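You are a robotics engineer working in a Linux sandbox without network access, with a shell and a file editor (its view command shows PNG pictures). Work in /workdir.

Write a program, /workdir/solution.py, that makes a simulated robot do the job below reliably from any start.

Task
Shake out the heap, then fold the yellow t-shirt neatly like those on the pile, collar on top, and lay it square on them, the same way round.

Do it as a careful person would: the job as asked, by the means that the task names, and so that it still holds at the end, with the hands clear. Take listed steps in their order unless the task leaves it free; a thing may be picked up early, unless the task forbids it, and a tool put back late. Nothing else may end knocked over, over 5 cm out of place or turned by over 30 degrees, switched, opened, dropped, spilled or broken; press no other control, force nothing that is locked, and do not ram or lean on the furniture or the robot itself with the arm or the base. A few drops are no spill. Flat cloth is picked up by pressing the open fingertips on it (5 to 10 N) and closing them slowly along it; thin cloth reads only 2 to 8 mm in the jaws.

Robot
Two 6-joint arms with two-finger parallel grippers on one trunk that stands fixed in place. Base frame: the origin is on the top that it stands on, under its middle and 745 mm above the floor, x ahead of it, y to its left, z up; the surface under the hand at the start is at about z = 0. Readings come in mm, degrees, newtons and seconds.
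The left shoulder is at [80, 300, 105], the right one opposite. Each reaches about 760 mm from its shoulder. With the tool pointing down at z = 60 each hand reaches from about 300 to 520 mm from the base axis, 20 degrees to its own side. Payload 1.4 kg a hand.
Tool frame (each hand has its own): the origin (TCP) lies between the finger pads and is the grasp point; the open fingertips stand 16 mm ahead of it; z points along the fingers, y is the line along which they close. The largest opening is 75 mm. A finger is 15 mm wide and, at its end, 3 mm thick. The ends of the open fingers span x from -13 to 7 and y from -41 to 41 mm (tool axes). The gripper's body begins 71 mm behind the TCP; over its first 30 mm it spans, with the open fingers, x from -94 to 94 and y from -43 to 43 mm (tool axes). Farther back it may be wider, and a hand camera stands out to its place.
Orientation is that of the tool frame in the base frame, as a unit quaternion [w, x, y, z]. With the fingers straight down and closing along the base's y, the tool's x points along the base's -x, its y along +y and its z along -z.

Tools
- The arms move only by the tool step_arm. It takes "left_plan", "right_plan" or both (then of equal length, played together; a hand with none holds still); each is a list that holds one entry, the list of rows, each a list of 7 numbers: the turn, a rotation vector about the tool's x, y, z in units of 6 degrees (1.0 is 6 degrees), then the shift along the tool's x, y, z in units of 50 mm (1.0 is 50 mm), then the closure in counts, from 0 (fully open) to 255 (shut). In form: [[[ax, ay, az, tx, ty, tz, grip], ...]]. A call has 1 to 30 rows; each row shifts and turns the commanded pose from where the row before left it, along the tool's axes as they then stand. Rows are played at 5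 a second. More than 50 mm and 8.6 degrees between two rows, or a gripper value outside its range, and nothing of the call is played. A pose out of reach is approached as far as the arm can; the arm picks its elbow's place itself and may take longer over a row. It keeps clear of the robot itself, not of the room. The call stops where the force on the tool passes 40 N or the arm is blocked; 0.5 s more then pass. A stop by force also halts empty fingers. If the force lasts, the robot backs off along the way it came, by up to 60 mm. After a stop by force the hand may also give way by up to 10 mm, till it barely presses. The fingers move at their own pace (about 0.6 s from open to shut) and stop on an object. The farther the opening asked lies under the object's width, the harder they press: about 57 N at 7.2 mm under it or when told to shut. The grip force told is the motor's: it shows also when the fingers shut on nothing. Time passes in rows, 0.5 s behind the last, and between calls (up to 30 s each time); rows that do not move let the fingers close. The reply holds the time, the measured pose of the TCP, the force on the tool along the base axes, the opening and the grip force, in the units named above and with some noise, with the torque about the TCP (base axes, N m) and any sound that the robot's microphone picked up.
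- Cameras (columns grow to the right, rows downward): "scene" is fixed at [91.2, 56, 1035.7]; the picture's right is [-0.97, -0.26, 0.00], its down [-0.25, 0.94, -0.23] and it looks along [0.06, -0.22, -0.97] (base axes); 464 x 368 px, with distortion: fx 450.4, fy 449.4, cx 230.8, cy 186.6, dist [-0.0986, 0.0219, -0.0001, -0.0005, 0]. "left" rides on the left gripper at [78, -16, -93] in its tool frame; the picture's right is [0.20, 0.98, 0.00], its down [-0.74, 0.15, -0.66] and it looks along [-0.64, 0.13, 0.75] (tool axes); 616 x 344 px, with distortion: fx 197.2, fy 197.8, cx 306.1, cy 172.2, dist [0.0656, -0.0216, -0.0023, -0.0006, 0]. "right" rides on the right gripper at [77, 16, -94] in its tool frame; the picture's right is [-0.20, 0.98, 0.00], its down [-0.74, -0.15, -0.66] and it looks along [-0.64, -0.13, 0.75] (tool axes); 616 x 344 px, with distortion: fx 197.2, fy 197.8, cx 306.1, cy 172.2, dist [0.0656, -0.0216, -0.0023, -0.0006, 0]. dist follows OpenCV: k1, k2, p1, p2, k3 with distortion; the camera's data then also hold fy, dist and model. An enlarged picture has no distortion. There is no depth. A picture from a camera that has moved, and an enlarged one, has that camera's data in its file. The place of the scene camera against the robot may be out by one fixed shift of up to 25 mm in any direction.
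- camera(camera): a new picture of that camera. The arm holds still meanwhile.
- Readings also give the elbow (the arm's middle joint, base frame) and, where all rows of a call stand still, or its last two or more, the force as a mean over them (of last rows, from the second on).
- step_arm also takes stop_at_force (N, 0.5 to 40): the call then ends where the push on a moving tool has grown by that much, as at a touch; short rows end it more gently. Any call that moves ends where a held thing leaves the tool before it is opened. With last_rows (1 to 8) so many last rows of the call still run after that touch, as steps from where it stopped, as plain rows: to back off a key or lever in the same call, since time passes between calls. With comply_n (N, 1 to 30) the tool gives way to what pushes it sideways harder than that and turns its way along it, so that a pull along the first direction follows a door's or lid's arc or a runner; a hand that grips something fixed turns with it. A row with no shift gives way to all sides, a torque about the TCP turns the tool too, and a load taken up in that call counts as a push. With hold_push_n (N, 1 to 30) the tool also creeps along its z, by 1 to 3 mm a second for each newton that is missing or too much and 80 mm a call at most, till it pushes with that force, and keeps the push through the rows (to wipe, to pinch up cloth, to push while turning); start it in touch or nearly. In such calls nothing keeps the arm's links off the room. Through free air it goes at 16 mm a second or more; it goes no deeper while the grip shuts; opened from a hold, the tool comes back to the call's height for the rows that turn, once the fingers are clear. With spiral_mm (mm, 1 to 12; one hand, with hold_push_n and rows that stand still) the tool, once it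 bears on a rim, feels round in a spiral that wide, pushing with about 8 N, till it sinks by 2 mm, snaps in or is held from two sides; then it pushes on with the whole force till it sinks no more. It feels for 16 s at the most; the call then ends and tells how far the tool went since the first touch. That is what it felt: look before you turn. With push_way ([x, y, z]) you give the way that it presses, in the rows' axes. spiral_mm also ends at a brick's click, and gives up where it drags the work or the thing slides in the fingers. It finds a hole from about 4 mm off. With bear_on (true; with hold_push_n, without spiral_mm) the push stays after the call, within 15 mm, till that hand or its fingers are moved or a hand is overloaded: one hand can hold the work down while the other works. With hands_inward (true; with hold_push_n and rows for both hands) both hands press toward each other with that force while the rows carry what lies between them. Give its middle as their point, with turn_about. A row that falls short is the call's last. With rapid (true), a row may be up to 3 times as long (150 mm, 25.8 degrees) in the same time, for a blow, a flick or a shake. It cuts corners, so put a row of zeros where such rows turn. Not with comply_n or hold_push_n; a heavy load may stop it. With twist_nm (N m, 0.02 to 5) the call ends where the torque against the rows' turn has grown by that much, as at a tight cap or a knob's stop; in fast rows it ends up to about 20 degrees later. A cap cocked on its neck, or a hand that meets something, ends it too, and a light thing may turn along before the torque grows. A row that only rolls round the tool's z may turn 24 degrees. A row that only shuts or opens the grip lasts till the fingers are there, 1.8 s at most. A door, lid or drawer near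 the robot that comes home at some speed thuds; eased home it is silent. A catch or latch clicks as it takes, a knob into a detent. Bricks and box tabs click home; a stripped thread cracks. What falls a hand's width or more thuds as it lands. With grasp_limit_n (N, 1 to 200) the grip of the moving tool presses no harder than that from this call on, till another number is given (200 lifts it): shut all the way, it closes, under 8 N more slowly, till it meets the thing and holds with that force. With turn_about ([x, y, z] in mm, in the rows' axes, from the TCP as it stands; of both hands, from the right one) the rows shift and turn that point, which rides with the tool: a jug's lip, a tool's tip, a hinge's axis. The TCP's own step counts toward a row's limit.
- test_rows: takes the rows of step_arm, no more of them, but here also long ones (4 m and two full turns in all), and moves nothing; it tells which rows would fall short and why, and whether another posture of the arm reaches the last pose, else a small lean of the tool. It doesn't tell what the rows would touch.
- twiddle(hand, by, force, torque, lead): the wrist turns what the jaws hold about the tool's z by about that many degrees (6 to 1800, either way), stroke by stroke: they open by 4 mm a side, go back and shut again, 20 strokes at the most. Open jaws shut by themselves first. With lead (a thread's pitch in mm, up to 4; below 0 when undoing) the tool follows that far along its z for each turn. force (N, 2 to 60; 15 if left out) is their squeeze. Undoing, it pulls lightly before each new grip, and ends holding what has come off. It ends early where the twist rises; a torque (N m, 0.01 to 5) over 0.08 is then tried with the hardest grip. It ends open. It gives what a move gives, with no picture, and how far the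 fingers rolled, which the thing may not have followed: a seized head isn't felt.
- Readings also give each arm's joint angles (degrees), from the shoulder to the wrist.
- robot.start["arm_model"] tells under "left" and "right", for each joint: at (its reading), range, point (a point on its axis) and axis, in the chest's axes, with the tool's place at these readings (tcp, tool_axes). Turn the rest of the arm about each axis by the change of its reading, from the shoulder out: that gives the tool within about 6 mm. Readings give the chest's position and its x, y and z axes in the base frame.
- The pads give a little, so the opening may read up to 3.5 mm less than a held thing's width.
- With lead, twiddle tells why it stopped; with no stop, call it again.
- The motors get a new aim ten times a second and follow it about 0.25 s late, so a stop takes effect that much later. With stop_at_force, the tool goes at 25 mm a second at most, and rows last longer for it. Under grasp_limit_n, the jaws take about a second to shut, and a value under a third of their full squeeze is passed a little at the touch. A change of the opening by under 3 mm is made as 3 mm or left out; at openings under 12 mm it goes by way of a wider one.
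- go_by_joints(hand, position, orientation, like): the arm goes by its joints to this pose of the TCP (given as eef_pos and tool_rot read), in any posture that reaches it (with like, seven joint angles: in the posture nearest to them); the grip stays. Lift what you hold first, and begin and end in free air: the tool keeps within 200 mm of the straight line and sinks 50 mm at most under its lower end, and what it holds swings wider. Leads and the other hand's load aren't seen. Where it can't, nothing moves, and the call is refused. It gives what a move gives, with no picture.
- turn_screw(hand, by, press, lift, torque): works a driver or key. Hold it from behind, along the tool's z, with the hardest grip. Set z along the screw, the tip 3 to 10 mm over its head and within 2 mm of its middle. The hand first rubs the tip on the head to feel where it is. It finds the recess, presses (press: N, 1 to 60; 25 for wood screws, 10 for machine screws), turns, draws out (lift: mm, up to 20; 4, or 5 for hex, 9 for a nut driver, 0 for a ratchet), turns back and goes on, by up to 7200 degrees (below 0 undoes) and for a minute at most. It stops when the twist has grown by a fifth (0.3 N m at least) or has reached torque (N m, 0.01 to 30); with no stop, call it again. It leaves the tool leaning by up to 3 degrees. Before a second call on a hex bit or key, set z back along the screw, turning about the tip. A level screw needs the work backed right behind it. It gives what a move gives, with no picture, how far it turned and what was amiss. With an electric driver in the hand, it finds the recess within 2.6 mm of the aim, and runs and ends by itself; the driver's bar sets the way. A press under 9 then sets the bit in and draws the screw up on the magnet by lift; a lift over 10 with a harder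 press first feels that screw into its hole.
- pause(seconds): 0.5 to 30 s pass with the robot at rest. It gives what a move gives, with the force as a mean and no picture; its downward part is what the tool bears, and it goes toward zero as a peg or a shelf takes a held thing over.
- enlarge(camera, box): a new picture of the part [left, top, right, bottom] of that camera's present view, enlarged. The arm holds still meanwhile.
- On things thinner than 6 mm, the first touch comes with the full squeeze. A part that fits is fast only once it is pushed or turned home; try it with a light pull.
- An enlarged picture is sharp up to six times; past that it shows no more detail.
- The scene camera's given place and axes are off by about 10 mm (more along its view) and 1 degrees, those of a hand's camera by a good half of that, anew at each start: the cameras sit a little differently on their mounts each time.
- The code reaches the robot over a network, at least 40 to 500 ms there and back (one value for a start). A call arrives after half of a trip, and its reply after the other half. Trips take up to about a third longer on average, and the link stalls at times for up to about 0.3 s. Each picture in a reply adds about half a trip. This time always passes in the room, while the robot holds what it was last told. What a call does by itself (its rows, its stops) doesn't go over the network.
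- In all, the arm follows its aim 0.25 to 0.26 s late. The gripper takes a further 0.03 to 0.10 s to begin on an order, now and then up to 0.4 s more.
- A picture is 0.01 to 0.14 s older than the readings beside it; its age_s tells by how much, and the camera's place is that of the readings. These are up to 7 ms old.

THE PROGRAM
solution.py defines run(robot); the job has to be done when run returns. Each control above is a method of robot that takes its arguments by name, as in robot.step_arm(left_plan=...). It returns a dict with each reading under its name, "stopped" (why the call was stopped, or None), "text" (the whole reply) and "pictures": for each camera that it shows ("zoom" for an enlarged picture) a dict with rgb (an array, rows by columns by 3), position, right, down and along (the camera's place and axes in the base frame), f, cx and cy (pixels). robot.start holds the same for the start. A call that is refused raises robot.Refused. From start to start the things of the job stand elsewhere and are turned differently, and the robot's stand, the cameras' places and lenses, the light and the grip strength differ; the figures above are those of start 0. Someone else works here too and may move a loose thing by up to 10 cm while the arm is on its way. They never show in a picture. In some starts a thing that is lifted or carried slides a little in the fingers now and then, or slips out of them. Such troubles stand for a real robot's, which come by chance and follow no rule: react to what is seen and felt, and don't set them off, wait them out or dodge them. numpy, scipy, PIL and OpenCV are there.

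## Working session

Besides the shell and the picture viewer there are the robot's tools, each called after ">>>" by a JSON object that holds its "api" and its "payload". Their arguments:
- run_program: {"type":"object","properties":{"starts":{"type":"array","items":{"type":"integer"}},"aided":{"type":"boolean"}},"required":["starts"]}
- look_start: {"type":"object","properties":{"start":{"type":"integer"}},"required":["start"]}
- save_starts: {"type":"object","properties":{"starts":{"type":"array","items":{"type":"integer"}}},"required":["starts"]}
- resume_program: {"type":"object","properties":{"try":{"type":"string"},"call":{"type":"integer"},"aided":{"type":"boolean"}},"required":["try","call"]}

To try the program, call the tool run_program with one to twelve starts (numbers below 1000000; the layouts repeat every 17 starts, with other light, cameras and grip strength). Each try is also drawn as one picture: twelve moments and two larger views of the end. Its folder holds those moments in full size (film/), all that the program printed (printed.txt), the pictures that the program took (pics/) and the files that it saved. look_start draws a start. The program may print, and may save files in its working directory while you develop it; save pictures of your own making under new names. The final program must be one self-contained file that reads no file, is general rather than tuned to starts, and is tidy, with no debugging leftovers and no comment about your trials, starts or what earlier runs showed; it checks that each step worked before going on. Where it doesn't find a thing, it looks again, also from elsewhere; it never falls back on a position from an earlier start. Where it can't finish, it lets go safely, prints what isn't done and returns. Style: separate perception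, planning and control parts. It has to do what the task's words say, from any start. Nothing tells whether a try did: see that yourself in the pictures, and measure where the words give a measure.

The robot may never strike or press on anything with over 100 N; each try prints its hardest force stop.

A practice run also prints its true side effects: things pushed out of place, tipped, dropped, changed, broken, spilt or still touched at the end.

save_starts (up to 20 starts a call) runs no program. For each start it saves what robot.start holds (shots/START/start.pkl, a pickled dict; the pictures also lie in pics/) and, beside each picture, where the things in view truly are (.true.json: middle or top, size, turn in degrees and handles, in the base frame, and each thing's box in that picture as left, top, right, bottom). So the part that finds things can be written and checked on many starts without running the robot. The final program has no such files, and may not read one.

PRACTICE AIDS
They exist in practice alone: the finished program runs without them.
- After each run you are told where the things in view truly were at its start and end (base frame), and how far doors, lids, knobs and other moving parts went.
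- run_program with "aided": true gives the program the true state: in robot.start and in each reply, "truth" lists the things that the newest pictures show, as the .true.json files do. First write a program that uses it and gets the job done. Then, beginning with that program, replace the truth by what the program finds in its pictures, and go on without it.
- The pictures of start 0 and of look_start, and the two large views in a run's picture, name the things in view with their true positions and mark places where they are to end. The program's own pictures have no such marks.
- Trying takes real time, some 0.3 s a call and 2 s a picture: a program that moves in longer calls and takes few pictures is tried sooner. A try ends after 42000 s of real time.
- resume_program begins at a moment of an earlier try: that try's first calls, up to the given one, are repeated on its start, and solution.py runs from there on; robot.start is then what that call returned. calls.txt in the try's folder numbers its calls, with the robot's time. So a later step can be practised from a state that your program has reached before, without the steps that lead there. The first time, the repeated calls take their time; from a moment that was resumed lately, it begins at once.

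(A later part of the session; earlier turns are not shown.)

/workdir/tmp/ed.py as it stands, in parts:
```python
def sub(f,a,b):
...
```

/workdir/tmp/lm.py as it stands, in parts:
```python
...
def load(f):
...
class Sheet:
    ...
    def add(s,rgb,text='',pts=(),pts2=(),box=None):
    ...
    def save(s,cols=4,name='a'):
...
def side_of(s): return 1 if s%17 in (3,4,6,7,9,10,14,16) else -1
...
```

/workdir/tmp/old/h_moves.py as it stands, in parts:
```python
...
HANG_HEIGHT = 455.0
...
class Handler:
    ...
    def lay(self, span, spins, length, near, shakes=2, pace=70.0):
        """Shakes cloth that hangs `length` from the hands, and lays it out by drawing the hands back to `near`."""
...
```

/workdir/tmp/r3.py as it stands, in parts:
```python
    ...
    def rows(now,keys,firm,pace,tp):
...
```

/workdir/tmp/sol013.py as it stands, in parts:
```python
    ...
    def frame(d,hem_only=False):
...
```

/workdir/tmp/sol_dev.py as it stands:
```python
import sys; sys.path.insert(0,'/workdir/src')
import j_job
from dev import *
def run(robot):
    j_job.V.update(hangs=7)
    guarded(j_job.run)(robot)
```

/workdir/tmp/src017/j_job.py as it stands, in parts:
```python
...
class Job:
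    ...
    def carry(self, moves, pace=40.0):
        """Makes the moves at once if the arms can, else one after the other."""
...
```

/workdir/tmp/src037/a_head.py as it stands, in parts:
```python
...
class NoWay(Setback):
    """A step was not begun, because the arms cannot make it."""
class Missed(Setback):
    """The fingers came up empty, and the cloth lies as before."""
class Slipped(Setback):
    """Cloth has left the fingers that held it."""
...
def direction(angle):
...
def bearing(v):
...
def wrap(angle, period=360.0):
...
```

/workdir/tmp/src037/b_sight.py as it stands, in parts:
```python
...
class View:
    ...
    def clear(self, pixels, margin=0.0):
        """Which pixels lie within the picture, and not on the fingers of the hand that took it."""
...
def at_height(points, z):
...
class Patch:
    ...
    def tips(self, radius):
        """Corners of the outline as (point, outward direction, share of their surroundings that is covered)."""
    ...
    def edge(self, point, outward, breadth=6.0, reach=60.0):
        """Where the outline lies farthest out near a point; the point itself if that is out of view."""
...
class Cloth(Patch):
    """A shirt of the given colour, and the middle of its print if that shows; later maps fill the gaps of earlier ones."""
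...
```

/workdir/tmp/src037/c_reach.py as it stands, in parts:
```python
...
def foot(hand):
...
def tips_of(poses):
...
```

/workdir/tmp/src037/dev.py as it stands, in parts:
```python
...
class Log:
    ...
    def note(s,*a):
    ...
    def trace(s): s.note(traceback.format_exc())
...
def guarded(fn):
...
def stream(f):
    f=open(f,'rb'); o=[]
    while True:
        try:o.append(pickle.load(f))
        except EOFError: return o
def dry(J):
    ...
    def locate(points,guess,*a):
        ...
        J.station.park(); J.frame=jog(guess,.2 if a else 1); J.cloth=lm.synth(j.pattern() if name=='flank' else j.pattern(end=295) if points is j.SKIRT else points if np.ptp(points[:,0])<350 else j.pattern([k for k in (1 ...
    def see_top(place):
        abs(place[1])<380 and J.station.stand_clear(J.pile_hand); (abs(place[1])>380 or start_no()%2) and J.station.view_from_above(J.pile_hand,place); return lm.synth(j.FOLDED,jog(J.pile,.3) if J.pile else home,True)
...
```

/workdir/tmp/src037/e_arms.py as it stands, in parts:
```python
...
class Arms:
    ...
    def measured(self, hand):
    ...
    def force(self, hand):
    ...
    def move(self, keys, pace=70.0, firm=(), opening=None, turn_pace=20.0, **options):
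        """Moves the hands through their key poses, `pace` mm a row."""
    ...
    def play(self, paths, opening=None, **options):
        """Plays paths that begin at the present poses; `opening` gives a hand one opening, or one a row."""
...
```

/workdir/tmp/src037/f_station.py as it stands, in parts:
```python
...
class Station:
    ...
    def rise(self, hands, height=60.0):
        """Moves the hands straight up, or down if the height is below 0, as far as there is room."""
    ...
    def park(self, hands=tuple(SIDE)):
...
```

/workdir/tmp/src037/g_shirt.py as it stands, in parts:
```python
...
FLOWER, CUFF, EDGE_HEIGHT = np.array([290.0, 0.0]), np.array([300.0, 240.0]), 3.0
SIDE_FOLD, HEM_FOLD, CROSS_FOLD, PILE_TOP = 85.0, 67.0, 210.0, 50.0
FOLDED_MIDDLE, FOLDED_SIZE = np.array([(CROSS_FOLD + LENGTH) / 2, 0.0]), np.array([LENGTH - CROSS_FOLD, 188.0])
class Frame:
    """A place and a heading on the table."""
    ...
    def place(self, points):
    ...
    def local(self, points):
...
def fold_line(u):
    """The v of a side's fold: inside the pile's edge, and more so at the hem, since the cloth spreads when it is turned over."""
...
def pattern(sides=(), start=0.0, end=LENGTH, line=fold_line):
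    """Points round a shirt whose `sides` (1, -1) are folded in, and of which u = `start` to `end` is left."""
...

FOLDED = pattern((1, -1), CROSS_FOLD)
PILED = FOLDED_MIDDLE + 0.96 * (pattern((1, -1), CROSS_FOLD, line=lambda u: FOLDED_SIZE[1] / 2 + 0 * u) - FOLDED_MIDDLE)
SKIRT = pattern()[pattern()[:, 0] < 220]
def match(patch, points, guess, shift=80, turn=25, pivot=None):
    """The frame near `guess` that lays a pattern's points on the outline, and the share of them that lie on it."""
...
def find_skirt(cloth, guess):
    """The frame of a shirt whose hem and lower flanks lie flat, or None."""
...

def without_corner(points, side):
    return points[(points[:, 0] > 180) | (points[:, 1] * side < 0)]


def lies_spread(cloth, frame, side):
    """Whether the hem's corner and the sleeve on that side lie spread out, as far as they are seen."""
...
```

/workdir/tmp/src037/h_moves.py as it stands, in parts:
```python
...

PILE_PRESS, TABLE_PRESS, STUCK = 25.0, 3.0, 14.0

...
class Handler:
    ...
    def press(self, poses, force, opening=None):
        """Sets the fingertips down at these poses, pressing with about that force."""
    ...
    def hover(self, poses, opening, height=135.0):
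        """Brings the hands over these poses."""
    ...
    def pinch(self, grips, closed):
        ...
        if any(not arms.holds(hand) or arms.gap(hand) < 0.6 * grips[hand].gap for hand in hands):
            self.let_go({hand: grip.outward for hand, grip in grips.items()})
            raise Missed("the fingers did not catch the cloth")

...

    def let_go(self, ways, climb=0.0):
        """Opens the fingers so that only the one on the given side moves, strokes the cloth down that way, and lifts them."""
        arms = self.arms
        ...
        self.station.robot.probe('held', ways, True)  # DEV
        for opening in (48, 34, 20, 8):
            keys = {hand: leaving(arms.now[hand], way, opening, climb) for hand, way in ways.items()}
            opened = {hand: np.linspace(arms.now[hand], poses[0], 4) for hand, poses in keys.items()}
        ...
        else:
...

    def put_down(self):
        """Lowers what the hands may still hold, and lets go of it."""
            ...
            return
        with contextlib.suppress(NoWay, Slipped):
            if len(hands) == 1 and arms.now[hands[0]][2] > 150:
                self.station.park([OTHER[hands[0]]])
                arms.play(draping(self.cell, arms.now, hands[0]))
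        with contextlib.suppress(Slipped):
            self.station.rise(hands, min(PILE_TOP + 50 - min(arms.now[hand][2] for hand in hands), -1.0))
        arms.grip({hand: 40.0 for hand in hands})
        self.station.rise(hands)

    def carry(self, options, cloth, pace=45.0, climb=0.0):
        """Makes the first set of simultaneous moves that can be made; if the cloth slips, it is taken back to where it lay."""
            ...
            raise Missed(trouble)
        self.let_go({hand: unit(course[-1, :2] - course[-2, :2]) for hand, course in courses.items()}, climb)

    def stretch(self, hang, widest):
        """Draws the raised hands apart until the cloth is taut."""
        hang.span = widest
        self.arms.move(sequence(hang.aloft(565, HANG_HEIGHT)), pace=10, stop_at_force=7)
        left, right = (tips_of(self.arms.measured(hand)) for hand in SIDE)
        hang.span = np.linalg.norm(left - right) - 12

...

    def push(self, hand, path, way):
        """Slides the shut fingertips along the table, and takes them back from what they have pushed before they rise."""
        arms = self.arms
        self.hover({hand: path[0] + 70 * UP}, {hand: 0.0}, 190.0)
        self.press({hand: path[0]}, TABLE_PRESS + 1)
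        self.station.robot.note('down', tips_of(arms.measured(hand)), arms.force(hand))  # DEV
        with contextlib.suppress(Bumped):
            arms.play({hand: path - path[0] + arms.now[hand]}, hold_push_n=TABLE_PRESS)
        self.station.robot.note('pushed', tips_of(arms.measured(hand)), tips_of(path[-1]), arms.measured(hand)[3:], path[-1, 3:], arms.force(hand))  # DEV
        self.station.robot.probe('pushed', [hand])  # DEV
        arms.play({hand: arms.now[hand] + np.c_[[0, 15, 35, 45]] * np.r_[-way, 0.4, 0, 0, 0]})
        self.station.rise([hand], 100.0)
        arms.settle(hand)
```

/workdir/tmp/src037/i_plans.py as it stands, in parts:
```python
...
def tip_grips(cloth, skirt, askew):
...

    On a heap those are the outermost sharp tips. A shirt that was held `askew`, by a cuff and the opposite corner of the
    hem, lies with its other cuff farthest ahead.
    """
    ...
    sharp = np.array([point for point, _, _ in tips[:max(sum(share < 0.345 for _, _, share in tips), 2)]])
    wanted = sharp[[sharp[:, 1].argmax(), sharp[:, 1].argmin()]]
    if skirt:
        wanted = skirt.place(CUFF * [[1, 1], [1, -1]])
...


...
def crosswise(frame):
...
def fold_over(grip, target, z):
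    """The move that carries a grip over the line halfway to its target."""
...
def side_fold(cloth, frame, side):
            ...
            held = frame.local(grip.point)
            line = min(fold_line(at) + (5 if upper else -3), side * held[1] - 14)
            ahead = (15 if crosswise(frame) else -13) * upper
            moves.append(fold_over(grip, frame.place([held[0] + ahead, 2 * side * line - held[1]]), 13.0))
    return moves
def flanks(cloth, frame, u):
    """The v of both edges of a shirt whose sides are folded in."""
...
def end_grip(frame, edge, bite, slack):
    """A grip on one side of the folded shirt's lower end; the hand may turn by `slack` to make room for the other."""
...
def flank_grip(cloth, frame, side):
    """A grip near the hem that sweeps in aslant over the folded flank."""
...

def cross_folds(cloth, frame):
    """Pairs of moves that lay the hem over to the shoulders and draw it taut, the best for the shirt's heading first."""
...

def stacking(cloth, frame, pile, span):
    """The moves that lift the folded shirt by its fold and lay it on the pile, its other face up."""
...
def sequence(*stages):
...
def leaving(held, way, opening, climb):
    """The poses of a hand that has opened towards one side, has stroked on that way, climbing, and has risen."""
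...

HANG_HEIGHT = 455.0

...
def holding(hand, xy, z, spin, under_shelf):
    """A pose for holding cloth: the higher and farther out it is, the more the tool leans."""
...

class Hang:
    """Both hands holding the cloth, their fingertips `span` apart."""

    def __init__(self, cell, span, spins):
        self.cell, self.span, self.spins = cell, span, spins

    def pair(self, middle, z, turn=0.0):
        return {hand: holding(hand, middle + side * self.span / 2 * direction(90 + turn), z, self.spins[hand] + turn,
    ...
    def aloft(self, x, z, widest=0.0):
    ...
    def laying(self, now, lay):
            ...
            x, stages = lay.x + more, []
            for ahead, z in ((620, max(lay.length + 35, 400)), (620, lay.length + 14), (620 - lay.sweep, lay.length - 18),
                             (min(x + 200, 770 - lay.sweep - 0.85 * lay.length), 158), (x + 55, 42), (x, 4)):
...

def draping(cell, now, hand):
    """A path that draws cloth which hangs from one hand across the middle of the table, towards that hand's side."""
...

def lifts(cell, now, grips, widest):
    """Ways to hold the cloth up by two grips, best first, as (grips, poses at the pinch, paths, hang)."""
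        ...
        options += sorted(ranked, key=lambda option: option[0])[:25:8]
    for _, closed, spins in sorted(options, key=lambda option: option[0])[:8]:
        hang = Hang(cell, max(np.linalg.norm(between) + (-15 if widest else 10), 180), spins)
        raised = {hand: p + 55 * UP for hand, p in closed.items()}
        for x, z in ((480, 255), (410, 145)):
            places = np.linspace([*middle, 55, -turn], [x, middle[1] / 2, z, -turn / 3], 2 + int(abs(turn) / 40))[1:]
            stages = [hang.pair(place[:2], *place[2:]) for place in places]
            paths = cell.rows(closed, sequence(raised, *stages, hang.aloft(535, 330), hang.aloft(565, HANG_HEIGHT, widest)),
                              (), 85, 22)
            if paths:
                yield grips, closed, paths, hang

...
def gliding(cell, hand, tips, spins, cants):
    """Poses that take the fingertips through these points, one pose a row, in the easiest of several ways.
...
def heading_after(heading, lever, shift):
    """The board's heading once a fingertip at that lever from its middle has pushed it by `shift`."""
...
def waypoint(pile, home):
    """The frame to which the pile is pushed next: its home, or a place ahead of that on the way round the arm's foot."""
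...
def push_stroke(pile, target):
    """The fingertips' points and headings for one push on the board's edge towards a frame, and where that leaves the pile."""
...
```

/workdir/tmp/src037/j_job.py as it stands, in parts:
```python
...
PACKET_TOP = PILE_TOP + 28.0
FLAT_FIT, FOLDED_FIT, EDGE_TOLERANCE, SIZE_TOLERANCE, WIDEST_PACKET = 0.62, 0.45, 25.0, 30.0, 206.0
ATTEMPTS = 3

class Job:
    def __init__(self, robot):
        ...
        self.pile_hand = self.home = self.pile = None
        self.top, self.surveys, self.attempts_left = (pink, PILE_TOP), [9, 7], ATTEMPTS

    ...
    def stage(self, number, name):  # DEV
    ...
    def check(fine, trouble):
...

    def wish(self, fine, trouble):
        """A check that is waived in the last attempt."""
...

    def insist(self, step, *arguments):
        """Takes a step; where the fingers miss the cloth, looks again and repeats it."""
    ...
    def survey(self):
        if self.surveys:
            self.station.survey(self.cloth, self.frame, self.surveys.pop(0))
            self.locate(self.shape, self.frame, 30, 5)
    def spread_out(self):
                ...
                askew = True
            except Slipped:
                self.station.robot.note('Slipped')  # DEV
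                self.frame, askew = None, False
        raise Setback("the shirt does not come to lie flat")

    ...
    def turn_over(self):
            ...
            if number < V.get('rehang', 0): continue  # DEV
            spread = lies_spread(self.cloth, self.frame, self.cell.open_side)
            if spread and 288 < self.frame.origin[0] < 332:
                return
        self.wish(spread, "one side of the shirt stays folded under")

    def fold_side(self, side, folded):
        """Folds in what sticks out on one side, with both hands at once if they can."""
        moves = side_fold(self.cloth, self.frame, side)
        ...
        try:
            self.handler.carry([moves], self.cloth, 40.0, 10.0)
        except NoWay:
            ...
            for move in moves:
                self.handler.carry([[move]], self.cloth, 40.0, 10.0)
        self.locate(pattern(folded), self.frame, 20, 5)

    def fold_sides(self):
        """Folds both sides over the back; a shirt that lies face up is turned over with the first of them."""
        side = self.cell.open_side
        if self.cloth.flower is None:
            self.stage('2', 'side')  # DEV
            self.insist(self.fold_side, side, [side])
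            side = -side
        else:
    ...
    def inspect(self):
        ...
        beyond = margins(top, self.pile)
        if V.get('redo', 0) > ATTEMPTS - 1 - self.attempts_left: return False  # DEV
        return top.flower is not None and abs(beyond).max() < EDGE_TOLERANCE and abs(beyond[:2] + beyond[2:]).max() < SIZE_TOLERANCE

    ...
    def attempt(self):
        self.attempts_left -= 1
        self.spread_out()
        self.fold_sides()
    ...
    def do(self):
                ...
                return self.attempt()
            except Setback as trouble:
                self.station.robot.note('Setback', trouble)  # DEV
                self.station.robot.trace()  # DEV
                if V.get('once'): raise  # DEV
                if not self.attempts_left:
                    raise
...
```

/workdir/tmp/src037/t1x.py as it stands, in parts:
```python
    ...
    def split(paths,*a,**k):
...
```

```bash
cd /workdir/runs; grep -h "^# down\|^# pushed\|^# back" 037_start15[489]/log.txt 037_start16[027]/log.txt | cut -c1-260 | head -60; grep -B12 "no way to push" 037_start16[07]/log.txt | grep "back\|pile\|margins" | cut -c1-260
```

```text
# down [ 371.9 -115.3    1.2] [0.  0.  1.1]
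# pushed [ 356.7 -325.6   -0.5] [ 357.7 -331.5    0.4] [ 18.6   3.9 -22.9] [ 19.1   4.1 -24. ] [2.  3.3 0.3]
# back [ 387.3 -429.2] -161 -> [ 396.4 -422.6] -160 0.99 [('t-s', 415.0, -425.0, 97.0), ('pin', 396.0, -425.0, 108.0), ('gre', 387.0, -436.0, 106.0), ('oar', 392.0, -432.0, 107.0)]
# down [ 388.6 -271.8    0.9] [-0.5  0.9  1.2]
# pushed [ 394.4 -482.7    6. ] [ 397.3 -487.1    0.4] [ 18.8   3.8 -23.5] [ 19.1   4.1 -24. ] [-2.9  2.2  0.2]
# back [ 389.1 -597.9] -161 -> [ 410.5 -573.2] -157 1.0 [('t-s', 424.0, -574.0, 97.0), ('pin', 405.0, -574.0, 111.0), ('gre', 396.0, -579.0, 109.0), ('oar', 396.0, -505.0, 106.0)]
# down [ 389.8 -109.3    4.6] [-0.5 -0.5  1. ]
# pushed [ 355.4 -264.     3.6] [ 351.3 -270.3    0.4] [ -2.9  -4.1 -23.2] [ -2.1  -4.9 -23.8] [-1.5  1.3  2. ]
# back [ 331.5 -371.6] 178 -> [ 342.1 -362.3] 176 0.96 [('t-s', 367.0, -372.0, 97.0), ('pin', 346.0, -367.0, 86.0), ('gre', 336.0, -368.0, 83.0), ('oar', 340.0, -373.0, 85.0)]
# down [ 375.5 -218.7    2.9] [-0.3  0.   1. ]
# pushed [ 332.  -382.9   -3. ] [ 329.8 -388.6    0.4] [ -2.9   3.5 -22.8] [ -2.1   3.1 -24.1] [4.2 3.6 4.3]
# back [ 302.  -489.7] 178 -> [ 316.  -483.5] 176 0.97 [('t-s', 342.0, -492.0, 97.0), ('pin', 321.0, -488.0, 88.0), ('gre', 311.0, -490.0, 85.0), ('oar', 315.0, -494.0, 87.0)]
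# down [507.5  32.5   7.5] [ 1.7 -3.6  8. ]
# pushed [435.8 226.9   6.9] [434.2 227.9   2.5] [-148.1   12.6   35.3] [-148.    11.    35.2] [ 3.  -3.5  3.3]
# back [346.2 293.2] 32 -> [362.6 286. ] 28 1.0 [('t-s', 349.0, 289.0, 88.0), ('pin', 366.0, 280.0, -64.0), ('gre', 371.0, 281.0, -63.0), ('oar', 381.0, 265.0, -66.0)]
# down [442.5 164.5   4.2] [-0.3  0.2  0.9]
# pushed [342.  341.5   1.3] [337.  345.5   0.4] [32.5 -8.5 22.1] [32.  -9.3 22.5] [ 2.9 -1.4  1. ]
# back [272.7 425.7] 32 -> [262.8 455.2] 37 0.89 [('t-s', 260.0, 447.0, 87.0), ('pin', 277.0, 439.0, -58.0), ('gre', 281.0, 441.0, -58.0), ('oar', 293.0, 427.0, -60.0)]
# down [344.4 334.1  -1.4] [-0.5  0.9  1.4]
# pushed [235.5 466.1   4.7] [230.2 474.6   0.4] [ 32.2 -15.4  16.8] [ 32.  -16.1  18.2] [ 4.1 -0.5  0.9]
# back [182.9 565.3] 32 -> [161.9 567.7] 32 0.96 [('t-s', 169.0, 583.0, 87.0), ('pin', 186.0, 574.0, -61.0), ('gre', 190.0, 576.0, -61.0), ('oar', 201.0, 561.0, -63.0)]
# down [450.9  10.5   6.2] [0.1 0.  1.4]
# pushed [403.5 191.1   1.4] [402.8 196.2   1.1] [ 1.6 11.8 23.5] [ 0.9 11.6 24.2] [ 1.6 -3.  -1. ]
# back [349.2 297.3] 1 -> [371.3 293.4] 1 1.0 [('t-s', 359.0, 281.0, 90.0), ('pin', 366.0, 294.0, -88.0), ('gre', 368.0, 301.0, -91.0), ('oar', 363.0, 302.0, -90.0)]
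# down [427.  150.8   2.1] [0.2 0.6 1.1]
# pushed [355.  327.3   8.8] [353.7 336.1   0.4] [ 1.3 -4.  23.4] [ 0.9 -4.4 23.9] [ 2.7 -1.5  0.6]
# back [300.1 437.3] 1 -> [326.4 416.3] 5 1.0 [('t-s', 310.0, 404.0, 90.0), ('pin', 317.0, 418.0, -84.0), ('gre', 325.0, 419.0, -88.0), ('oar', 327.0, 399.0, -88.0)]
# down [382.8 276.7   1.9] [-0.7  0.   1. ]
# pushed [323.3 396.7  -0. ] [322.1 400.1   0.4] [ 1.2 -4.2 23.1] [ 0.9 -4.4 23.9] [ 3.  -2.8 -0.4]
# back [276.5 501.4] 1 -> [279.1 529. ] 7 0.98 [('t-s', 272.0, 510.0, 90.0), ('pin', 278.0, 523.0, -83.0), ('gre', 286.0, 526.0, -87.0), ('oar', 288.0, 505.0, -87.0)]
# down [456.5 484.    6.1] [ 0.  -0.1  0.6]
# pushed [288.7 507.1   1.2] [279.6 504.3   1.9] [-88.9 -15.3  19.5] [-89.1 -17.3  19.7] [4.1 0.8 0.4]
# back [151.5 570.3] 1 -> [149.8 544. ] 3 0.99 [('t-s', 132.0, 530.0, 89.0), ('pin', 140.0, 543.0, -87.0), ('gre', 146.0, 542.0, -91.0), ('oar', 148.0, 525.0, -91.0)]
# down [321.2 484.5   2.5] [0.2 0.4 1. ]
# pushed [206.6 508.2   3. ] [201.1 509.3   0.4] [ 91.4 -22.9   4.2] [ 90.9 -24.1   3.6] [2.  0.2 0.7]
# back [ 73.  575.3] 1 -> [ 71.9 556.9] -2 0.98 [('t-s', 54.0, 542.0, 89.0), ('pin', 63.0, 554.0, -91.0), ('gre', 68.0, 550.0, -95.0), ('oar', 69.0, 535.0, -95.0)]
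037_start160/log.txt-# Traceback (most recent call last):
037_start160/log.txt-    self.return_pile()
037_start160/log.txt-  File "/workdir/src/j_job.py", line 236, in return_pile
037_start160/log.txt-    self.handler.push(*pushing(self.cell, (self.pile_hand, OTHER[self.pile_hand]), points, headings), direction(headings[-1]))
037_start160/log.txt:    raise NoWay("no way to push the pile")
037_start160/log.txt:a_head.NoWay: no way to push the pile
037_start167/log.txt-# back [ 73.  575.3] 1 -> [ 71.9 556.9] -2 0.98 [('t-s', 54.0, 542.0, 89.0), ('pin', 63.0, 554.0, -91.0), ('gre', 68.0, 550.0, -95.0), ('oar', 69.0, 535.0, -95.0)]
037_start167/log.txt-# Traceback (most recent call last):
037_start167/log.txt-    self.return_pile()
037_start167/log.txt-  File "/workdir/src/j_job.py", line 236, in return_pile
037_start167/log.txt-    self.handler.push(*pushing(self.cell, (self.pile_hand, OTHER[self.pile_hand]), points, headings), direction(headings[-1]))
037_start167/log.txt:    raise NoWay("no way to push the pile")
037_start167/log.txt:a_head.NoWay: no way to push the pile
```

```bash
cd /workdir/tmp; cat g3.py; cat lm.py; ls e3*.py e4*.py; cat e32.py | head -80
```

```text
import cv2,numpy as np,sys,glob
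ims=[]
for s in sys.argv[2].split(','):
    f=f'/workdir/runs/{sys.argv[1]}_start{s}/probe_6_{(sys.argv+["above"])[3]}.jpg'; im=cv2.imread(f)
    if im is None: continue
    h=cv2.cvtColor(im,cv2.COLOR_BGR2HSV); m=(h[...,0]>17)&(h[...,0]<38)&(h[...,1]>130); y,x=np.nonzero(m); cy,cx=int(np.median(y)),int(np.median(x))
    im=np.pad(im,((150,150),(150,150),(0,0)))[cy+150-95:cy+150+95,cx+150-105:cx+150+105]; im=cv2.resize(im,None,fx=2,fy=2,interpolation=cv2.INTER_CUBIC); cv2.putText(im,s,(3,16),0,.6,(0,0,255),2); ims.append(im)
while len(ims)%4: ims.append(ims[0]*0)
cv2.imwrite('a.png',np.vstack([np.hstack(ims[i:i+4]) for i in range(0,len(ims),4)]))
import sys,glob,time; sys.path.insert(0,'/workdir/src')
from g_shirt import *
from dev import stream
class T(TableMap):
    z=4.0
    def __init__(s): pass
def load(f):
    t=T(); t.rgb=np.zeros(MAP_SHAPE+(3,),np.uint8); t.rgb[120:,420:1380]=cv2.imread(f)[::-1,::-1,::-1]; t.seen=ndimage.binary_closing(t.rgb.max(-1)>0,iterations=2); return t
def each(pat,names=None):
    for d in sorted(glob.glob('/workdir/runs/'+pat),key=lambda r:(r.split('_')[0],int(r.split('start')[-1].split('_')[0]))):
        try: M=stream(d+'/maps.pkl')
        except FileNotFoundError: continue
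        for f,marks,lines,truth in M:
            if names and f[8:-4] not in names: continue
            y=[t for t in truth or [] if 'yellow' in t['name']]
            yield d.split('/')[-1]+' '+f[4:-4],load(d+'/'+f),y[0] if y else None
class Sheet:
    def __init__(s,sc=.5,box=(60,640,-380,380)): s.ims=[]; s.sc=sc; s.box=box
    def add(s,rgb,text='',pts=(),pts2=(),box=None):
        x0,x1,y0,y1=[int(v) for v in (box if box is not None else s.box)]; P=400
        im=np.pad(rgb,((P,P),(P,P),(0,0)))[x0+140+P:x1+140+P,y0+900+P:y1+900+P][::-1,::-1,::-1]
        im=cv2.resize(np.ascontiguousarray(im),None,fx=s.sc,fy=s.sc,interpolation=cv2.INTER_AREA if s.sc<1 else cv2.INTER_CUBIC)
        for q,c,r in ((pts,(0,0,255),1),(pts2,(255,0,0),3)):
            for p in q: cv2.circle(im,(int((y1-p[1]-.5)*s.sc),int((x1-p[0]-.5)*s.sc)),r,c,-1)
        for k,t in enumerate(text.split('\n')): cv2.putText(im,t,(3,14+14*k),0,.45,(0,0,200),1)
        s.ims.append(im)
    def save(s,cols=4,name='a'):
        h=max(i.shape[0] for i in s.ims); w=max(i.shape[1] for i in s.ims); ims=[np.pad(i,((0,h-i.shape[0]),(0,w-i.shape[1]),(0,0))) for i in s.ims]
        while len(ims)%cols: ims.append(ims[0]*0)
        cv2.imwrite(f'/workdir/tmp/{name}.png',np.vstack([np.hstack(ims[i:i+cols]) for i in range(0,len(ims),cols)]))
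import json,pickle
def picture(f):
    p={k:(np.array(v) if isinstance(v,list) else v) for k,v in json.load(open(f[:-4]+'.json')).items()}; p['rgb']=cv2.imread(f)[...,::-1]; return p
def side_of(s): return 1 if s%17 in (3,4,6,7,9,10,14,16) else -1
def synth(points,F,flower=False):
    t=T(); t.rgb=np.full(MAP_SHAPE+(3,),150,np.uint8); t.seen=np.ones(MAP_SHAPE,bool)
    cv2.fillPoly(t.rgb,[(F.place(points)-MAP_ORIGIN)[:,::-1].round().astype(np.int32)],(240,200,50))
    if flower: cv2.circle(t.rgb,tuple(int(v) for v in (F.place(FLOWER)-MAP_ORIGIN)[::-1]),35,(90,110,230),-1)
    return Cloth([t])
np.set_printoptions(precision=1,suppress=True,linewidth=200)
def explain(C,now,paths,every=2):
    from c_reach import joint_angles,tool_axes,linkage,BALL_RADII,JOINT_LIMITS
    n=len(next(iter(paths.values())))
    for k in range(0,n,every):
        o=''; B={}; bad=False
        for h in SIDE:
            p=paths[h][k] if h in paths else now[h]; a,room=joint_angles(h,p[:3],tool_axes(p)); B[h]=linkage(h,a)[2]; d=np.degrees(a); m=np.minimum(d-JOINT_LIMITS[0],JOINT_LIMITS[1]-d)
            cl=C.clearance(h,B[h]); bad|=min(m.min(),room,cl)<0
            o+=f" {p.round().astype(int).tolist()} j{m.argmin()+1}:{m.min():.0f} rm{room:.0f} cl{cl:.0f} |"
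        G=np.linalg.norm(B['left'][:,None]-B['right'],axis=-1)-BALL_RADII[:,None]-BALL_RADII
        if bad or G.min()<23 or k==0 or k>=n-every: print(k,o,round(G.min()),[int(v) for v in np.unravel_index(G.argmin(),G.shape)])
e3.py
e31.py
e32.py
e33.py
e34.py
e35.py
e36.py
e37.py
e38.py
e39.py
e4.py
e40.py
e41.py
from ed import *
part('i_plans','def pushing(','@@END@@','') if 0 else None
s=open('../src/i_plans.py').read()
i=s.index('def pushing(')
s=s[:i]+'''def passes_foot(start, goal):
    """Whether the board keeps off the plate of the arm's foot on the straight way between two frames."""
    first, last = start.place(FOLDED_MIDDLE), goal.place(FOLDED_MIDDLE)
    corners = [(96.0, y * np.sign(last[1])) for y in (200, 300, 400)]
    frames = [Frame(first + share * (last - first), start.heading + share * wrap(goal.heading - start.heading))
              for share in np.linspace(0, 0.9, 19)]
    return all((abs(frame.local(corners)) - BOARD / 2).max(1).min() > 22 for frame in frames)


def waypoint(pile, home):
    """The frame to which the pile is pushed next: its home, or a place ahead of that on the way round the arm's foot."""
    x, y = home.place(FOLDED_MIDDLE)
    if abs(pile.place(FOLDED_MIDDLE)[1]) > abs(y) - 40:
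        return home
    goals = [Frame([x + ahead, y], home.heading, FOLDED_MIDDLE) for ahead in range(0, 260, 10)]
    return next((goal for goal in goals if passes_foot(pile, goal)), goals[-1])


def push_stroke(pile, target):
    """The fingertips' points and headings for one push on the board's edge towards a frame, and where that leaves the pile."""
    way = pile.local(target.place(FOLDED_MIDDLE)) - FOLDED_MIDDLE
    side = 90 * round(bearing(way) / 90)
    inward, length = direction(side), np.linalg.norm(way)
    length /= np.ceil(length / PUSH_LENGTH)
    goal = Frame(pile.place(FOLDED_MIDDLE + length * direction(np.clip(bearing(way), side - 25, side + 25))),
                 pile.heading + np.clip(wrap(target.heading - pile.heading), -length / 9, length / 9), FOLDED_MIDDLE)
    contacts = FOLDED_MIDDLE - inward * BOARD / 2 + np.c_[-72:73:4] * direction(side + 90)
    contact = min(contacts, key=lambda contact: abs(
        heading_after(pile.heading, contact - FOLDED_MIDDLE, goal.place(contact) - pile.place(contact)) - goal.heading))
    points = np.vstack([pile.place(contact - STAND_OFF * inward), np.linspace(pile.place(contact), goal.place(contact + PUSH_LAG * inward), 4)])
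    return points, side + np.r_[pile.heading, np.linspace(pile.heading, goal.heading, 4)], goal


def pushing(cell, hands, points, headings):
    """The first of the hands that can make a push with its fingertips ahead of its body, and its poses."""
    for cant, hand in itertools.product(PUSH_CANTS, hands):
        arm = bearing(points.mean(0) - foot(hand))
        spins = [headings - headings[2] + arm + wrap(headings[2] + quarter - arm) for quarter in (-90, 90)]
        with contextlib.suppress(NoWay):
            return hand, gliding(cell, hand, at_height(points, 0.0), spins, (cant, -cant))
    raise NoWay("no way to push the pile")
'''
s=s.replace("STAND_OFF, PUSH_CANT, PUSH_LENGTH, PUSH_LAG = 35.0, 24.0, 190.0, 8.0","STAND_OFF, PUSH_CANTS, PUSH_LENGTH, PUSH_LAG = 35.0, (24.0, 17.0, 10.0), 190.0, 8.0")
open('../src/i_plans.py','w').write(s)
sub('j_job','''            middle = self.pile.place(FOLDED_MIDDLE)
            if np.linalg.norm(middle - home) < 22:
                break
            goal = home if abs(middle[1]) > abs(home[1]) - 45 else slide_corner(self.home, self.pile)
            path, way, guess = pushing(self.cell, self.pile_hand, self.pile, goal, self.home.heading)
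            self.handler.push(self.pile_hand, path, way)
''','''            if np.linalg.norm(self.pile.place(FOLDED_MIDDLE) - home) < 22:
                break
            points, headings, guess = push_stroke(self.pile, waypoint(self.pile, self.home))
            self.handler.push(*pushing(self.cell, (self.pile_hand, OTHER[self.pile_hand]), points, headings), direction(headings[-1]))
''')
```

```bash
cd /workdir/tmp; cat > e42.py <<'EOF'
from ed import *
# ---- quality
sub('g_shirt','85.0, 67.0, 210.0, 50.0','85.0, 72.0, 210.0, 50.0')
sub('i_plans','''            line = min(fold_line(at) + (5 if upper else -3), side * held[1] - 14)
            ahead = (15 if crosswise(frame) else -13) * upper
''','''            wider, ahead = (-3, 0) if not upper else (-1, 15) if crosswise(frame) else (5, -13)
            line = min(fold_line(at) + wider, side * held[1] - 14)
''')
part('i_plans','def cross_folds(','def stacking(','''def cross_folds(cloth, frame, first):
    """Pairs of moves that lay the hem over to the shoulders and draw it taut, the best for the shirt's heading first.

    They aim towards the side that was folded `first`, since the hem springs towards the other one, whose flap lies loose.
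    """
    places = flanks(cloth, frame, 35.0) - [CORNER_INSET, -CORNER_INSET]
    at_hem = [end_grip(frame, cloth.edge(frame.place([0, v]), frame.way([-1, 0])), DOUBLE_HEM, 63) for v in places]
    options = [(at_hem, 425.0, 6.0), ([flank_grip(cloth, frame, side) for side in (1, -1)], 412.0, 13.0)]
    for grips, hem, aside in options[::-1 if crosswise(frame) else 1]:
        held = frame.local([grip.point for grip in grips])
        half = np.ptp(held[:, 1]) / 2 + 4
        yield [fold_over(grip, frame.place([hem - u, side * half + first * aside]), 17.0)
               for grip, u, side in zip(grips, held[:, 0], (1, -1))]


''')
# ---- heap tips
sub('i_plans','''    On a heap those are the outermost sharp tips. A shirt that was held `askew`, by a cuff and the opposite corner of the
    hem, lies with its other cuff farthest ahead.''','''    On a heap those are the outermost sharp tips, other than the collar, which juts out most boldly. A shirt that was held
    `askew`, by a cuff and the opposite corner of the hem, lies with its other cuff farthest ahead.''')
sub('i_plans','''    wanted = sharp[[sharp[:, 1].argmax(), sharp[:, 1].argmin()]]
''','''    doubt = 40 * (np.linalg.norm(sharp - (cloth.tips(70) or tips)[0][0], axis=1) < 70)
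    wanted = sharp[[(sharp[:, 1] - doubt).argmax(), (sharp[:, 1] + doubt).argmin()]]
''')
# ---- hang
sub('i_plans','HANG_HEIGHT = 455.0','HANG_TOPS = ((565.0, 455.0), (600.0, 428.0))')
part('i_plans','class Hang:','    def pair(','''class Hang:
    """Both hands holding the cloth, their fingertips `span` apart; `top` is the x and z to which they raise it."""

    def __init__(self, cell, span, spins, top):
        self.cell, self.span, self.spins, self.top = cell, span, spins, top

''')
sub('i_plans','''        side = self.cell.open_side
        shaking = [self.aloft(575, z) for z in (max(lay.length, 370), 460) * lay.shakes]
        for more, inward in ((0, 0), (15, 0), (15, 15), (30, 15), (50, 25), (80, 35)):
            x, stages = lay.x + more, []
''','''        side, (far, high) = self.cell.open_side, self.top
        shakes = [self.aloft(far + 10, z) for z in (high - 85, high + 5) * lay.shakes]
        for shaking, (more, inward) in itertools.product((shakes, []) if shakes else ([],), LAY_SHIFTS):
            x, stages = lay.x + more, []
''')
sub('i_plans','HANG_TOPS = ((565.0, 455.0), (600.0, 428.0))','''HANG_TOPS = ((565.0, 455.0), (600.0, 428.0))
LAY_SHIFTS = ((0, 0), (15, 0), (15, 15), (30, 15), (50, 25), (80, 35))''')
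sub('i_plans','(620, max(lay.length + 35, 400)), (620, lay.length + 14)','(620, np.clip(lay.length + 35, 400, high)), (620, lay.length + 14)')
part('i_plans','def draping(','def lifts(','''def draping(cell, now, hands):
    """Paths that lower hanging cloth over the middle of the table; a single hand draws it out towards its own side."""
    ways = [[(x, None, z), (380, None, 60)] for x, z in ((480, 255), (410, 145))] + [[(430, None, 120)]]
    if len(hands) == 1:
        ways = [[(400, 60, top), (360, -110, top), (340, 120, 130), (340, 250, 6)] for top in (300, 220, 150)] + ways
    for way in ways:
        keys = {hand: [holding(hand, np.array([x, now[hand][1] if y is None else y * SIDE[hand]]), z, now[hand][3],
                               SIDE[hand] != cell.open_side) for x, y, z in way] for hand in hands}
        paths = cell.rows(now, keys, (), 60, 20)
        if paths:
            return paths
    raise NoWay("no way to lay the shirt down")


''')
part('i_plans','    for _, closed, spins in sorted(options, key=lambda option: option[0])[:8]:','\n\n# ====','''    for _, closed, spins in sorted(options, key=lambda option: option[0])[:8]:
        raised = {hand: p + 55 * UP for hand, p in closed.items()}
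        for top, (x, z) in itertools.product(HANG_TOPS, ((480, 255), (410, 145))):
            hang = Hang(cell, max(np.linalg.norm(between) + (-15 if widest else 10), 180), spins, top)
            places = np.linspace([*middle, 55, -turn], [x, middle[1] / 2, z, -turn / 3], 2 + int(abs(turn) / 40))[1:]
            stages = [hang.pair(place[:2], *place[2:]) for place in places]
            paths = cell.rows(closed, sequence(raised, *stages, hang.aloft(535, 330), hang.aloft(*top, widest)), (), 85, 22)
            if paths:
                yield grips, closed, paths, hang
''')
sub('h_moves','hang.aloft(565, HANG_HEIGHT)','hang.aloft(*hang.top)')
sub('h_moves','''        hang.span = widest
        self.arms.move(sequence(hang.aloft(*hang.top)), pace=10, stop_at_force=7)
''','''        hang.span = widest
        with contextlib.suppress(NoWay):
            self.arms.move(sequence(hang.aloft(*hang.top)), pace=10, stop_at_force=7)
''')
sub('h_moves','''        except Slipped:
            self.put_down()
            raise
''','''        except Setback as trouble:
            self.put_down()
            raise Slipped(trouble)
''')
sub('h_moves','''        with contextlib.suppress(NoWay, Slipped):
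            if len(hands) == 1 and arms.now[hands[0]][2] > 150:
                self.station.park([OTHER[hands[0]]])
                arms.play(draping(self.cell, arms.now, hands[0]))
''','''        if max(arms.now[hand][2] for hand in hands) > 150:
            with contextlib.suppress(NoWay):
                self.station.park([hand for hand in SIDE if hand not in hands])
            with contextlib.suppress(NoWay, Slipped):
                arms.play(draping(self.cell, arms.now, hands))
''')
# ---- releases
sub('h_moves','''            self.let_go({hand: grip.outward for hand, grip in grips.items()})
            raise Missed("the fingers did not catch the cloth")''','''            with contextlib.suppress(Slipped):
                self.station.rise(grips, 14.0)
            self.let_go({hand: grip.outward for hand, grip in grips.items()}, gently=True)
            raise Missed("the fingers did not catch the cloth")''')
sub('h_moves','''    def let_go(self, ways, climb=0.0):
        """Opens the fingers so that only the one on the given side moves, strokes the cloth down that way, and lifts them."""''','''    def let_go(self, ways, gently=False):
        """Opens the fingers so that only the one on the given side moves, strokes the cloth down that way, and lifts them.

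        Done `gently`, the stroke is shorter and climbs, so that it does not push what lies underneath.
        """''')
sub('h_moves','''        for opening in (48, 34, 20, 8):
            keys = {hand: leaving(arms.now[hand], way, opening, climb)''','''        for opening in (38 if gently else 48, 34, 20, 8):
            keys = {hand: leaving(arms.now[hand], way, opening, 10.0 * gently)''')
sub('h_moves','def carry(self, options, cloth, pace=45.0, climb=0.0):','def carry(self, options, cloth, pace=45.0, gently=False):')
sub('h_moves','''            self.let_go({hand: grip.outward for hand, grip in grips.items()})
            raise Missed(trouble)''','''            self.let_go({hand: grip.outward for hand, grip in grips.items()}, gently=True)
            raise Missed(trouble)''')
sub('h_moves','for hand, course in courses.items()}, climb)','for hand, course in courses.items()}, gently)')
# ---- push
sub('h_moves','PILE_PRESS, TABLE_PRESS, STUCK = 25.0, 3.0, 14.0','PILE_PRESS, TABLE_PRESS, STUCK = 25.0, 5.0, 14.0')
part('h_moves','    def push(self','        self.station.robot.note(\'pushed\'','''    def push(self, hand, path, way):
        """Slides the shut fingertips along the table, pressing harder when they ride up, and takes them back before they rise."""
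        arms = self.arms
        self.hover({hand: path[0] + 70 * UP}, {hand: 0.0}, 190.0)
        self.press({hand: path[0]}, TABLE_PRESS + 2)
        self.station.robot.note('down', tips_of(arms.measured(hand)), arms.force(hand))  # DEV
        level = min(tips_of(arms.measured(hand))[2], 2.0)
        with contextlib.suppress(Bumped):
            for first in range(0, len(path) - 1, 5):
                part, risen = path[first:first + 6], np.clip(tips_of(arms.measured(hand))[2] - level - 1, 0, 4)
                self.station.robot.note('part', tips_of(arms.measured(hand)), arms.force(hand))  # DEV
                sinking = np.minimum(np.arange(len(part)), 1)[:, None] * risen * UP
                arms.play({hand: part - part[0] + arms.now[hand] - sinking}, hold_push_n=float(TABLE_PRESS + risen))
''')
part('i_plans','def push_stroke(','','''def push_strokes(pile, target):
    """Pushes on the board's edge towards a frame, best first, as the fingertips' points and headings, and the frame reached."""
    way = pile.local(target.place(FOLDED_MIDDLE)) - FOLDED_MIDDLE
    nearest, whole = 90 * round(bearing(way) / 90), np.linalg.norm(way)
    other = nearest + 90 * np.sign(bearing(way) - nearest)
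    for side, slant, full in ((nearest, 25, whole), (nearest, 0, way @ direction(nearest)), (other, 0, way @ direction(other))):
        if full < 15:
            continue
        inward, length = direction(side), full / np.ceil(full / PUSH_LENGTH)
        goal = Frame(pile.place(FOLDED_MIDDLE + length * direction(np.clip(bearing(way), side - slant, side + slant))),
                     pile.heading + np.clip(wrap(target.heading - pile.heading), -length / 9, length / 9), FOLDED_MIDDLE)
        contacts = FOLDED_MIDDLE - inward * BOARD / 2 + np.c_[-72:73:4] * direction(side + 90)
        ends = [heading_after(pile.heading, contact - FOLDED_MIDDLE, goal.place(contact) - pile.place(contact)) for contact in contacts]
        errors = abs(np.array(ends) - goal.heading)
        for k in np.argsort(errors)[:(errors < errors.min() + 10).sum():5]:
            end = Frame(goal.place(FOLDED_MIDDLE), ends[k], FOLDED_MIDDLE)
            stroke = np.linspace(pile.place(contacts[k]), end.place(contacts[k] + PUSH_LAG * inward), 4)
            yield (np.vstack([pile.place(contacts[k] - STAND_OFF * inward), stroke]),
                   side + np.r_[pile.heading, np.linspace(pile.heading, end.heading, 4)], end)


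def pushing(cell, hands, strokes):
    """The first push that a hand can make with its fingertips ahead of its body, as (hand, poses, direction, frame reached)."""
    for (points, headings, end), cant, hand in itertools.product(strokes, PUSH_CANTS, hands):
        arm = bearing(points.mean(0) - foot(hand))
        spins = [headings - headings[2] + arm + wrap(headings[2] + quarter - arm) for quarter in (-90, 90)]
        with contextlib.suppress(NoWay):
            return hand, gliding(cell, hand, at_height(points, 0.0), spins, (cant, -cant)), direction(headings[-1]), end
    raise NoWay("no way to push the pile")
''')
sub('j_job','''            points, headings, guess = push_stroke(self.pile, waypoint(self.pile, self.home))
            self.handler.push(*pushing(self.cell, (self.pile_hand, OTHER[self.pile_hand]), points, headings), direction(headings[-1]))
''','''            try:
                *push, guess = pushing(self.cell, (self.pile_hand, OTHER[self.pile_hand]),
                                       push_strokes(self.pile, waypoint(self.pile, self.home)))
            except NoWay:
                self.station.robot.trace()  # DEV
                break
            self.handler.push(*push)
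''')
# ---- job
sub('j_job','''FLAT_FIT, FOLDED_FIT, EDGE_TOLERANCE, SIZE_TOLERANCE, WIDEST_PACKET = 0.62, 0.45, 25.0, 30.0, 206.0
ATTEMPTS = 3''','''SURVEY_FIT, FLAT_FIT, FOLDED_FIT = 0.88, 0.62, 0.45
EDGE_TOLERANCE, SIZE_TOLERANCE, ATTEMPTS = 33.0, 38.0, 2''')
sub('j_job','self.top, self.surveys, self.attempts_left = (pink, PILE_TOP), [9, 7], ATTEMPTS','self.top, self.surveys, self.first_side = (pink, PILE_TOP), [9, 7], 0.0')
part('j_job','    def wish(','    def insist(','')
sub('j_job','''        if self.surveys:
''','''        if self.surveys and match(self.cloth, SKIRT, self.frame, 0, 0)[1] > SURVEY_FIT:
''')
sub('j_job','''            spread = lies_spread(self.cloth, self.frame, self.cell.open_side)
            if spread and 288 < self.frame.origin[0] < 332:
                return
        self.wish(spread, "one side of the shirt stays folded under")
''','''            if lies_spread(self.cloth, self.frame, self.cell.open_side) and 288 < self.frame.origin[0] < 332:
                return
''')
sub('j_job','''    def fold_side(self, side, folded):
        """Folds in what sticks out on one side, with both hands at once if they can."""''','''    def fold_side(self, side, shape):
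        """Folds in what sticks out on one side, with both hands at once if they can, and looks for the shape that gives."""''')
sub('j_job','self.handler.carry([moves], self.cloth, 40.0, 10.0)','self.handler.carry([moves], self.cloth, 40.0, gently=True)')
sub('j_job','self.handler.carry([[move]], self.cloth, 40.0, 10.0)','self.handler.carry([[move]], self.cloth, 40.0, gently=True)')
sub('j_job','self.locate(pattern(folded), self.frame, 20, 5)','self.locate(shape, self.frame, 20, 5)')
part('j_job','''        side = self.cell.open_side
        if self.cloth.flower is None:''','    def see_top(','''        side = self.first_side = self.cell.open_side * (1 if self.cloth.flower is None else -1)
        if self.cloth.flower is None:
            self.stage('2', 'side')  # DEV
            self.insist(self.fold_side, side, without_fold(side))
        else:
            self.turn_over()
        self.stage('3', 'side')  # DEV
        self.insist(self.fold_side, -side, STRIP)
        self.stage('', 'tuck')  # DEV
        for loose in (side, -side):
            with contextlib.suppress(NoWay, Missed):
                self.insist(self.fold_side, loose, STRIP)
        self.check(self.fit > FOLDED_FIT, "the sides are not folded in straight")

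    def fold_across(self):
        self.handler.carry(cross_folds(self.cloth, self.frame, self.first_side), self.cloth)
        self.check(self.locate(FOLDED, self.frame, 40, 10) > FOLDED_FIT, "the hem did not come to lie on the shoulders")
        self.station.robot.note('packet', np.ptp(self.frame.local(self.cloth.outline), axis=0))  # DEV

''')
sub('g_shirt','FOLDED = pattern((1, -1), CROSS_FOLD)','STRIP, FOLDED = pattern((1, -1)), pattern((1, -1), CROSS_FOLD)')
sub('g_shirt','def without_corner(','''def without_fold(side):
    """The part of the outline that stays where it is when that side is folded in."""
    points = pattern([side])
    return points[points[:, 1] * side < fold_line(points[:, 0]) - 8]


def without_corner(''')
sub('j_job',"        if V.get('redo', 0) > ATTEMPTS - 1 - self.attempts_left: return False  # DEV\n","")
sub('j_job','''        self.attempts_left -= 1
        self.spread_out()''','''        self.spread_out()''')
sub('j_job','''        while True:
            try:
                return self.attempt()''','''        for attempts_left in reversed(range(ATTEMPTS)):
            try:
                return self.attempt()''')
sub('j_job','if not self.attempts_left:','if not attempts_left:')
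EOF
python e42.py && cd .. && cat > solution.py <<'EOF'
import sys; sys.path.insert(0,'/workdir/src')
import j_job
from dev import *
def run(robot):
    j_job.V.clear(); j_job.V.update(hangs=6,once=1)
    guarded(j_job.run)(robot)
EOF
cp solution.py tmp/sol_dev.py; grep -n "attempts_left\|wish\|HANG_HEIGHT" src/*.py
```

```text
src/j_job.py:280:        for attempts_left in reversed(range(ATTEMPTS)):
src/j_job.py:287:                if not attempts_left:
```

```bash
cd /workdir/tmp; cat > s1.py <<'EOF'
from lm import *
for run in ('029','037'):
  for d in sorted(glob.glob(f'/workdir/runs/{run}_start*')):
    s=int(d.split('start')[-1]); M=stream(d+'/maps.pkl'); o=''
    for f,marks,lines,truth in M[:7]:
        n=f[8:-4]
        if n not in('cuff','hem'): continue
        c=Cloth([load(d+'/'+f)]); F=find_skirt(c,Frame([480,45*side_of(s)],180) if n=='cuff' else Frame([155,0],0))
        y=[t for t in truth if 'yellow' in t['name']][0]
        if F is None: o+=f' {n}:-'; continue
        e=cdist(F.place([[0,159],[0,-159]]),np.array(y['own_corners'])[:2,:2]).min(1).max()
        o+=f' {n}:{match(c,SKIRT,F,0,0)[1]:.2f}({e:.0f})'
    print(run,s,o,flush=True)
EOF
python s1.py
```

```text
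029 136  cuff:0.95(4) cuff:0.95(8) hem:0.99(21) hem:0.99(19)
029 137  cuff:0.99(12) cuff:0.99(10) hem:0.97(27) hem:0.98(30)
029 138  cuff:1.00(15) cuff:1.00(17) hem:0.98(14)
029 139  cuff:0.94(16) cuff:0.93(12) hem:0.99(20) hem:0.99(20)
029 140  cuff:- cuff:- cuff:-
029 141  cuff:1.00(8) cuff:1.00(6) hem:0.99(18) hem:1.00(17)
029 142  cuff:0.96(13) cuff:0.96(17) hem:0.97(17)
029 143  cuff:0.83(12) cuff:0.95(9) hem:1.00(21) hem:1.00(21)
029 145  cuff:0.94(14) cuff:0.94(18) hem:0.98(34) hem:0.98(34)
029 146  cuff:0.86(23) cuff:0.92(10) hem:0.98(40) hem:0.97(43)
029 149  cuff:0.97(16) cuff:0.97(21) hem:1.00(21) hem:1.00(24)
029 150  cuff:0.87(17) cuff:0.91(17) hem:0.99(15) hem:0.99(17)
037 153  cuff:0.99(8) cuff:0.99(9) hem:1.00(12) hem:1.00(10)
037 154  cuff:0.97(11) cuff:0.97(14) hem:0.99(17) hem:0.99(19)
037 156  cuff:0.95(14) cuff:0.95(17) hem:0.99(17) hem:0.99(18)
037 157  cuff:0.72(240) cuff:0.72(241) hem:- cuff:1.00(21)
037 158  cuff:0.96(10) cuff:0.97(10) hem:1.00(20) hem:1.00(20)
037 159  cuff:0.92(8) cuff:0.92(19) hem:1.00(7) hem:1.00(8)
037 160  cuff:0.98(11) cuff:0.97(10) hem:1.00(22) hem:1.00(22)
037 162  cuff:0.95(8) cuff:0.95(9) hem:0.98(32) hem:0.99(34)
037 163  cuff:0.97(10) cuff:0.97(8) hem:1.00(24) hem:1.00(28)
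037 165  cuff:0.99(11) cuff:0.99(12) hem:0.94(35) hem:0.95(36)
037 167  cuff:0.97(9) cuff:0.97(14) cuff:0.99(14) cuff:0.99(12)
037 169  cuff:0.96(19) cuff:0.96(15) cuff:0.97(14) cuff:0.97(12)
```

```bash
cd /workdir/tmp; grep "margins" ../runs/037_start158/log.txt | cut -c1-250; python - <<'EOF'
from lm import *
d='/workdir/runs/037_start158'; S=Sheet(1.2)
for f,marks,lines,truth in stream(d+'/maps.pkl'):
    if f[8:-4]=='top':
        c=lines[1].mean(0); S.add(load(d+'/'+f).rgb,f,lines[0],lines[1],box=(c[0]-180,c[0]+180,c[1]-180,c[1]+180))
S.save(3)
EOF
```

```text
# margins [12.  20.3  6.2 12.3] [295.4  13.1] [('t-s', 378.0, -256.0, 92.0), ('pin', 361.0, -251.0, 87.0), ('gre', 351.0, -252.0, 85.0), ('oar', 356.0, -256.0, 86.0)]
# margins [ 9.1 11.4 -3.  -1.7] [290.    6.6] [('t-s', 388.0, -262.0, 97.0), ('pin', 367.0, -258.0, 85.0), ('gre', 356.0, -257.0, 83.0), ('oar', 361.0, -263.0, 84.0)]
```

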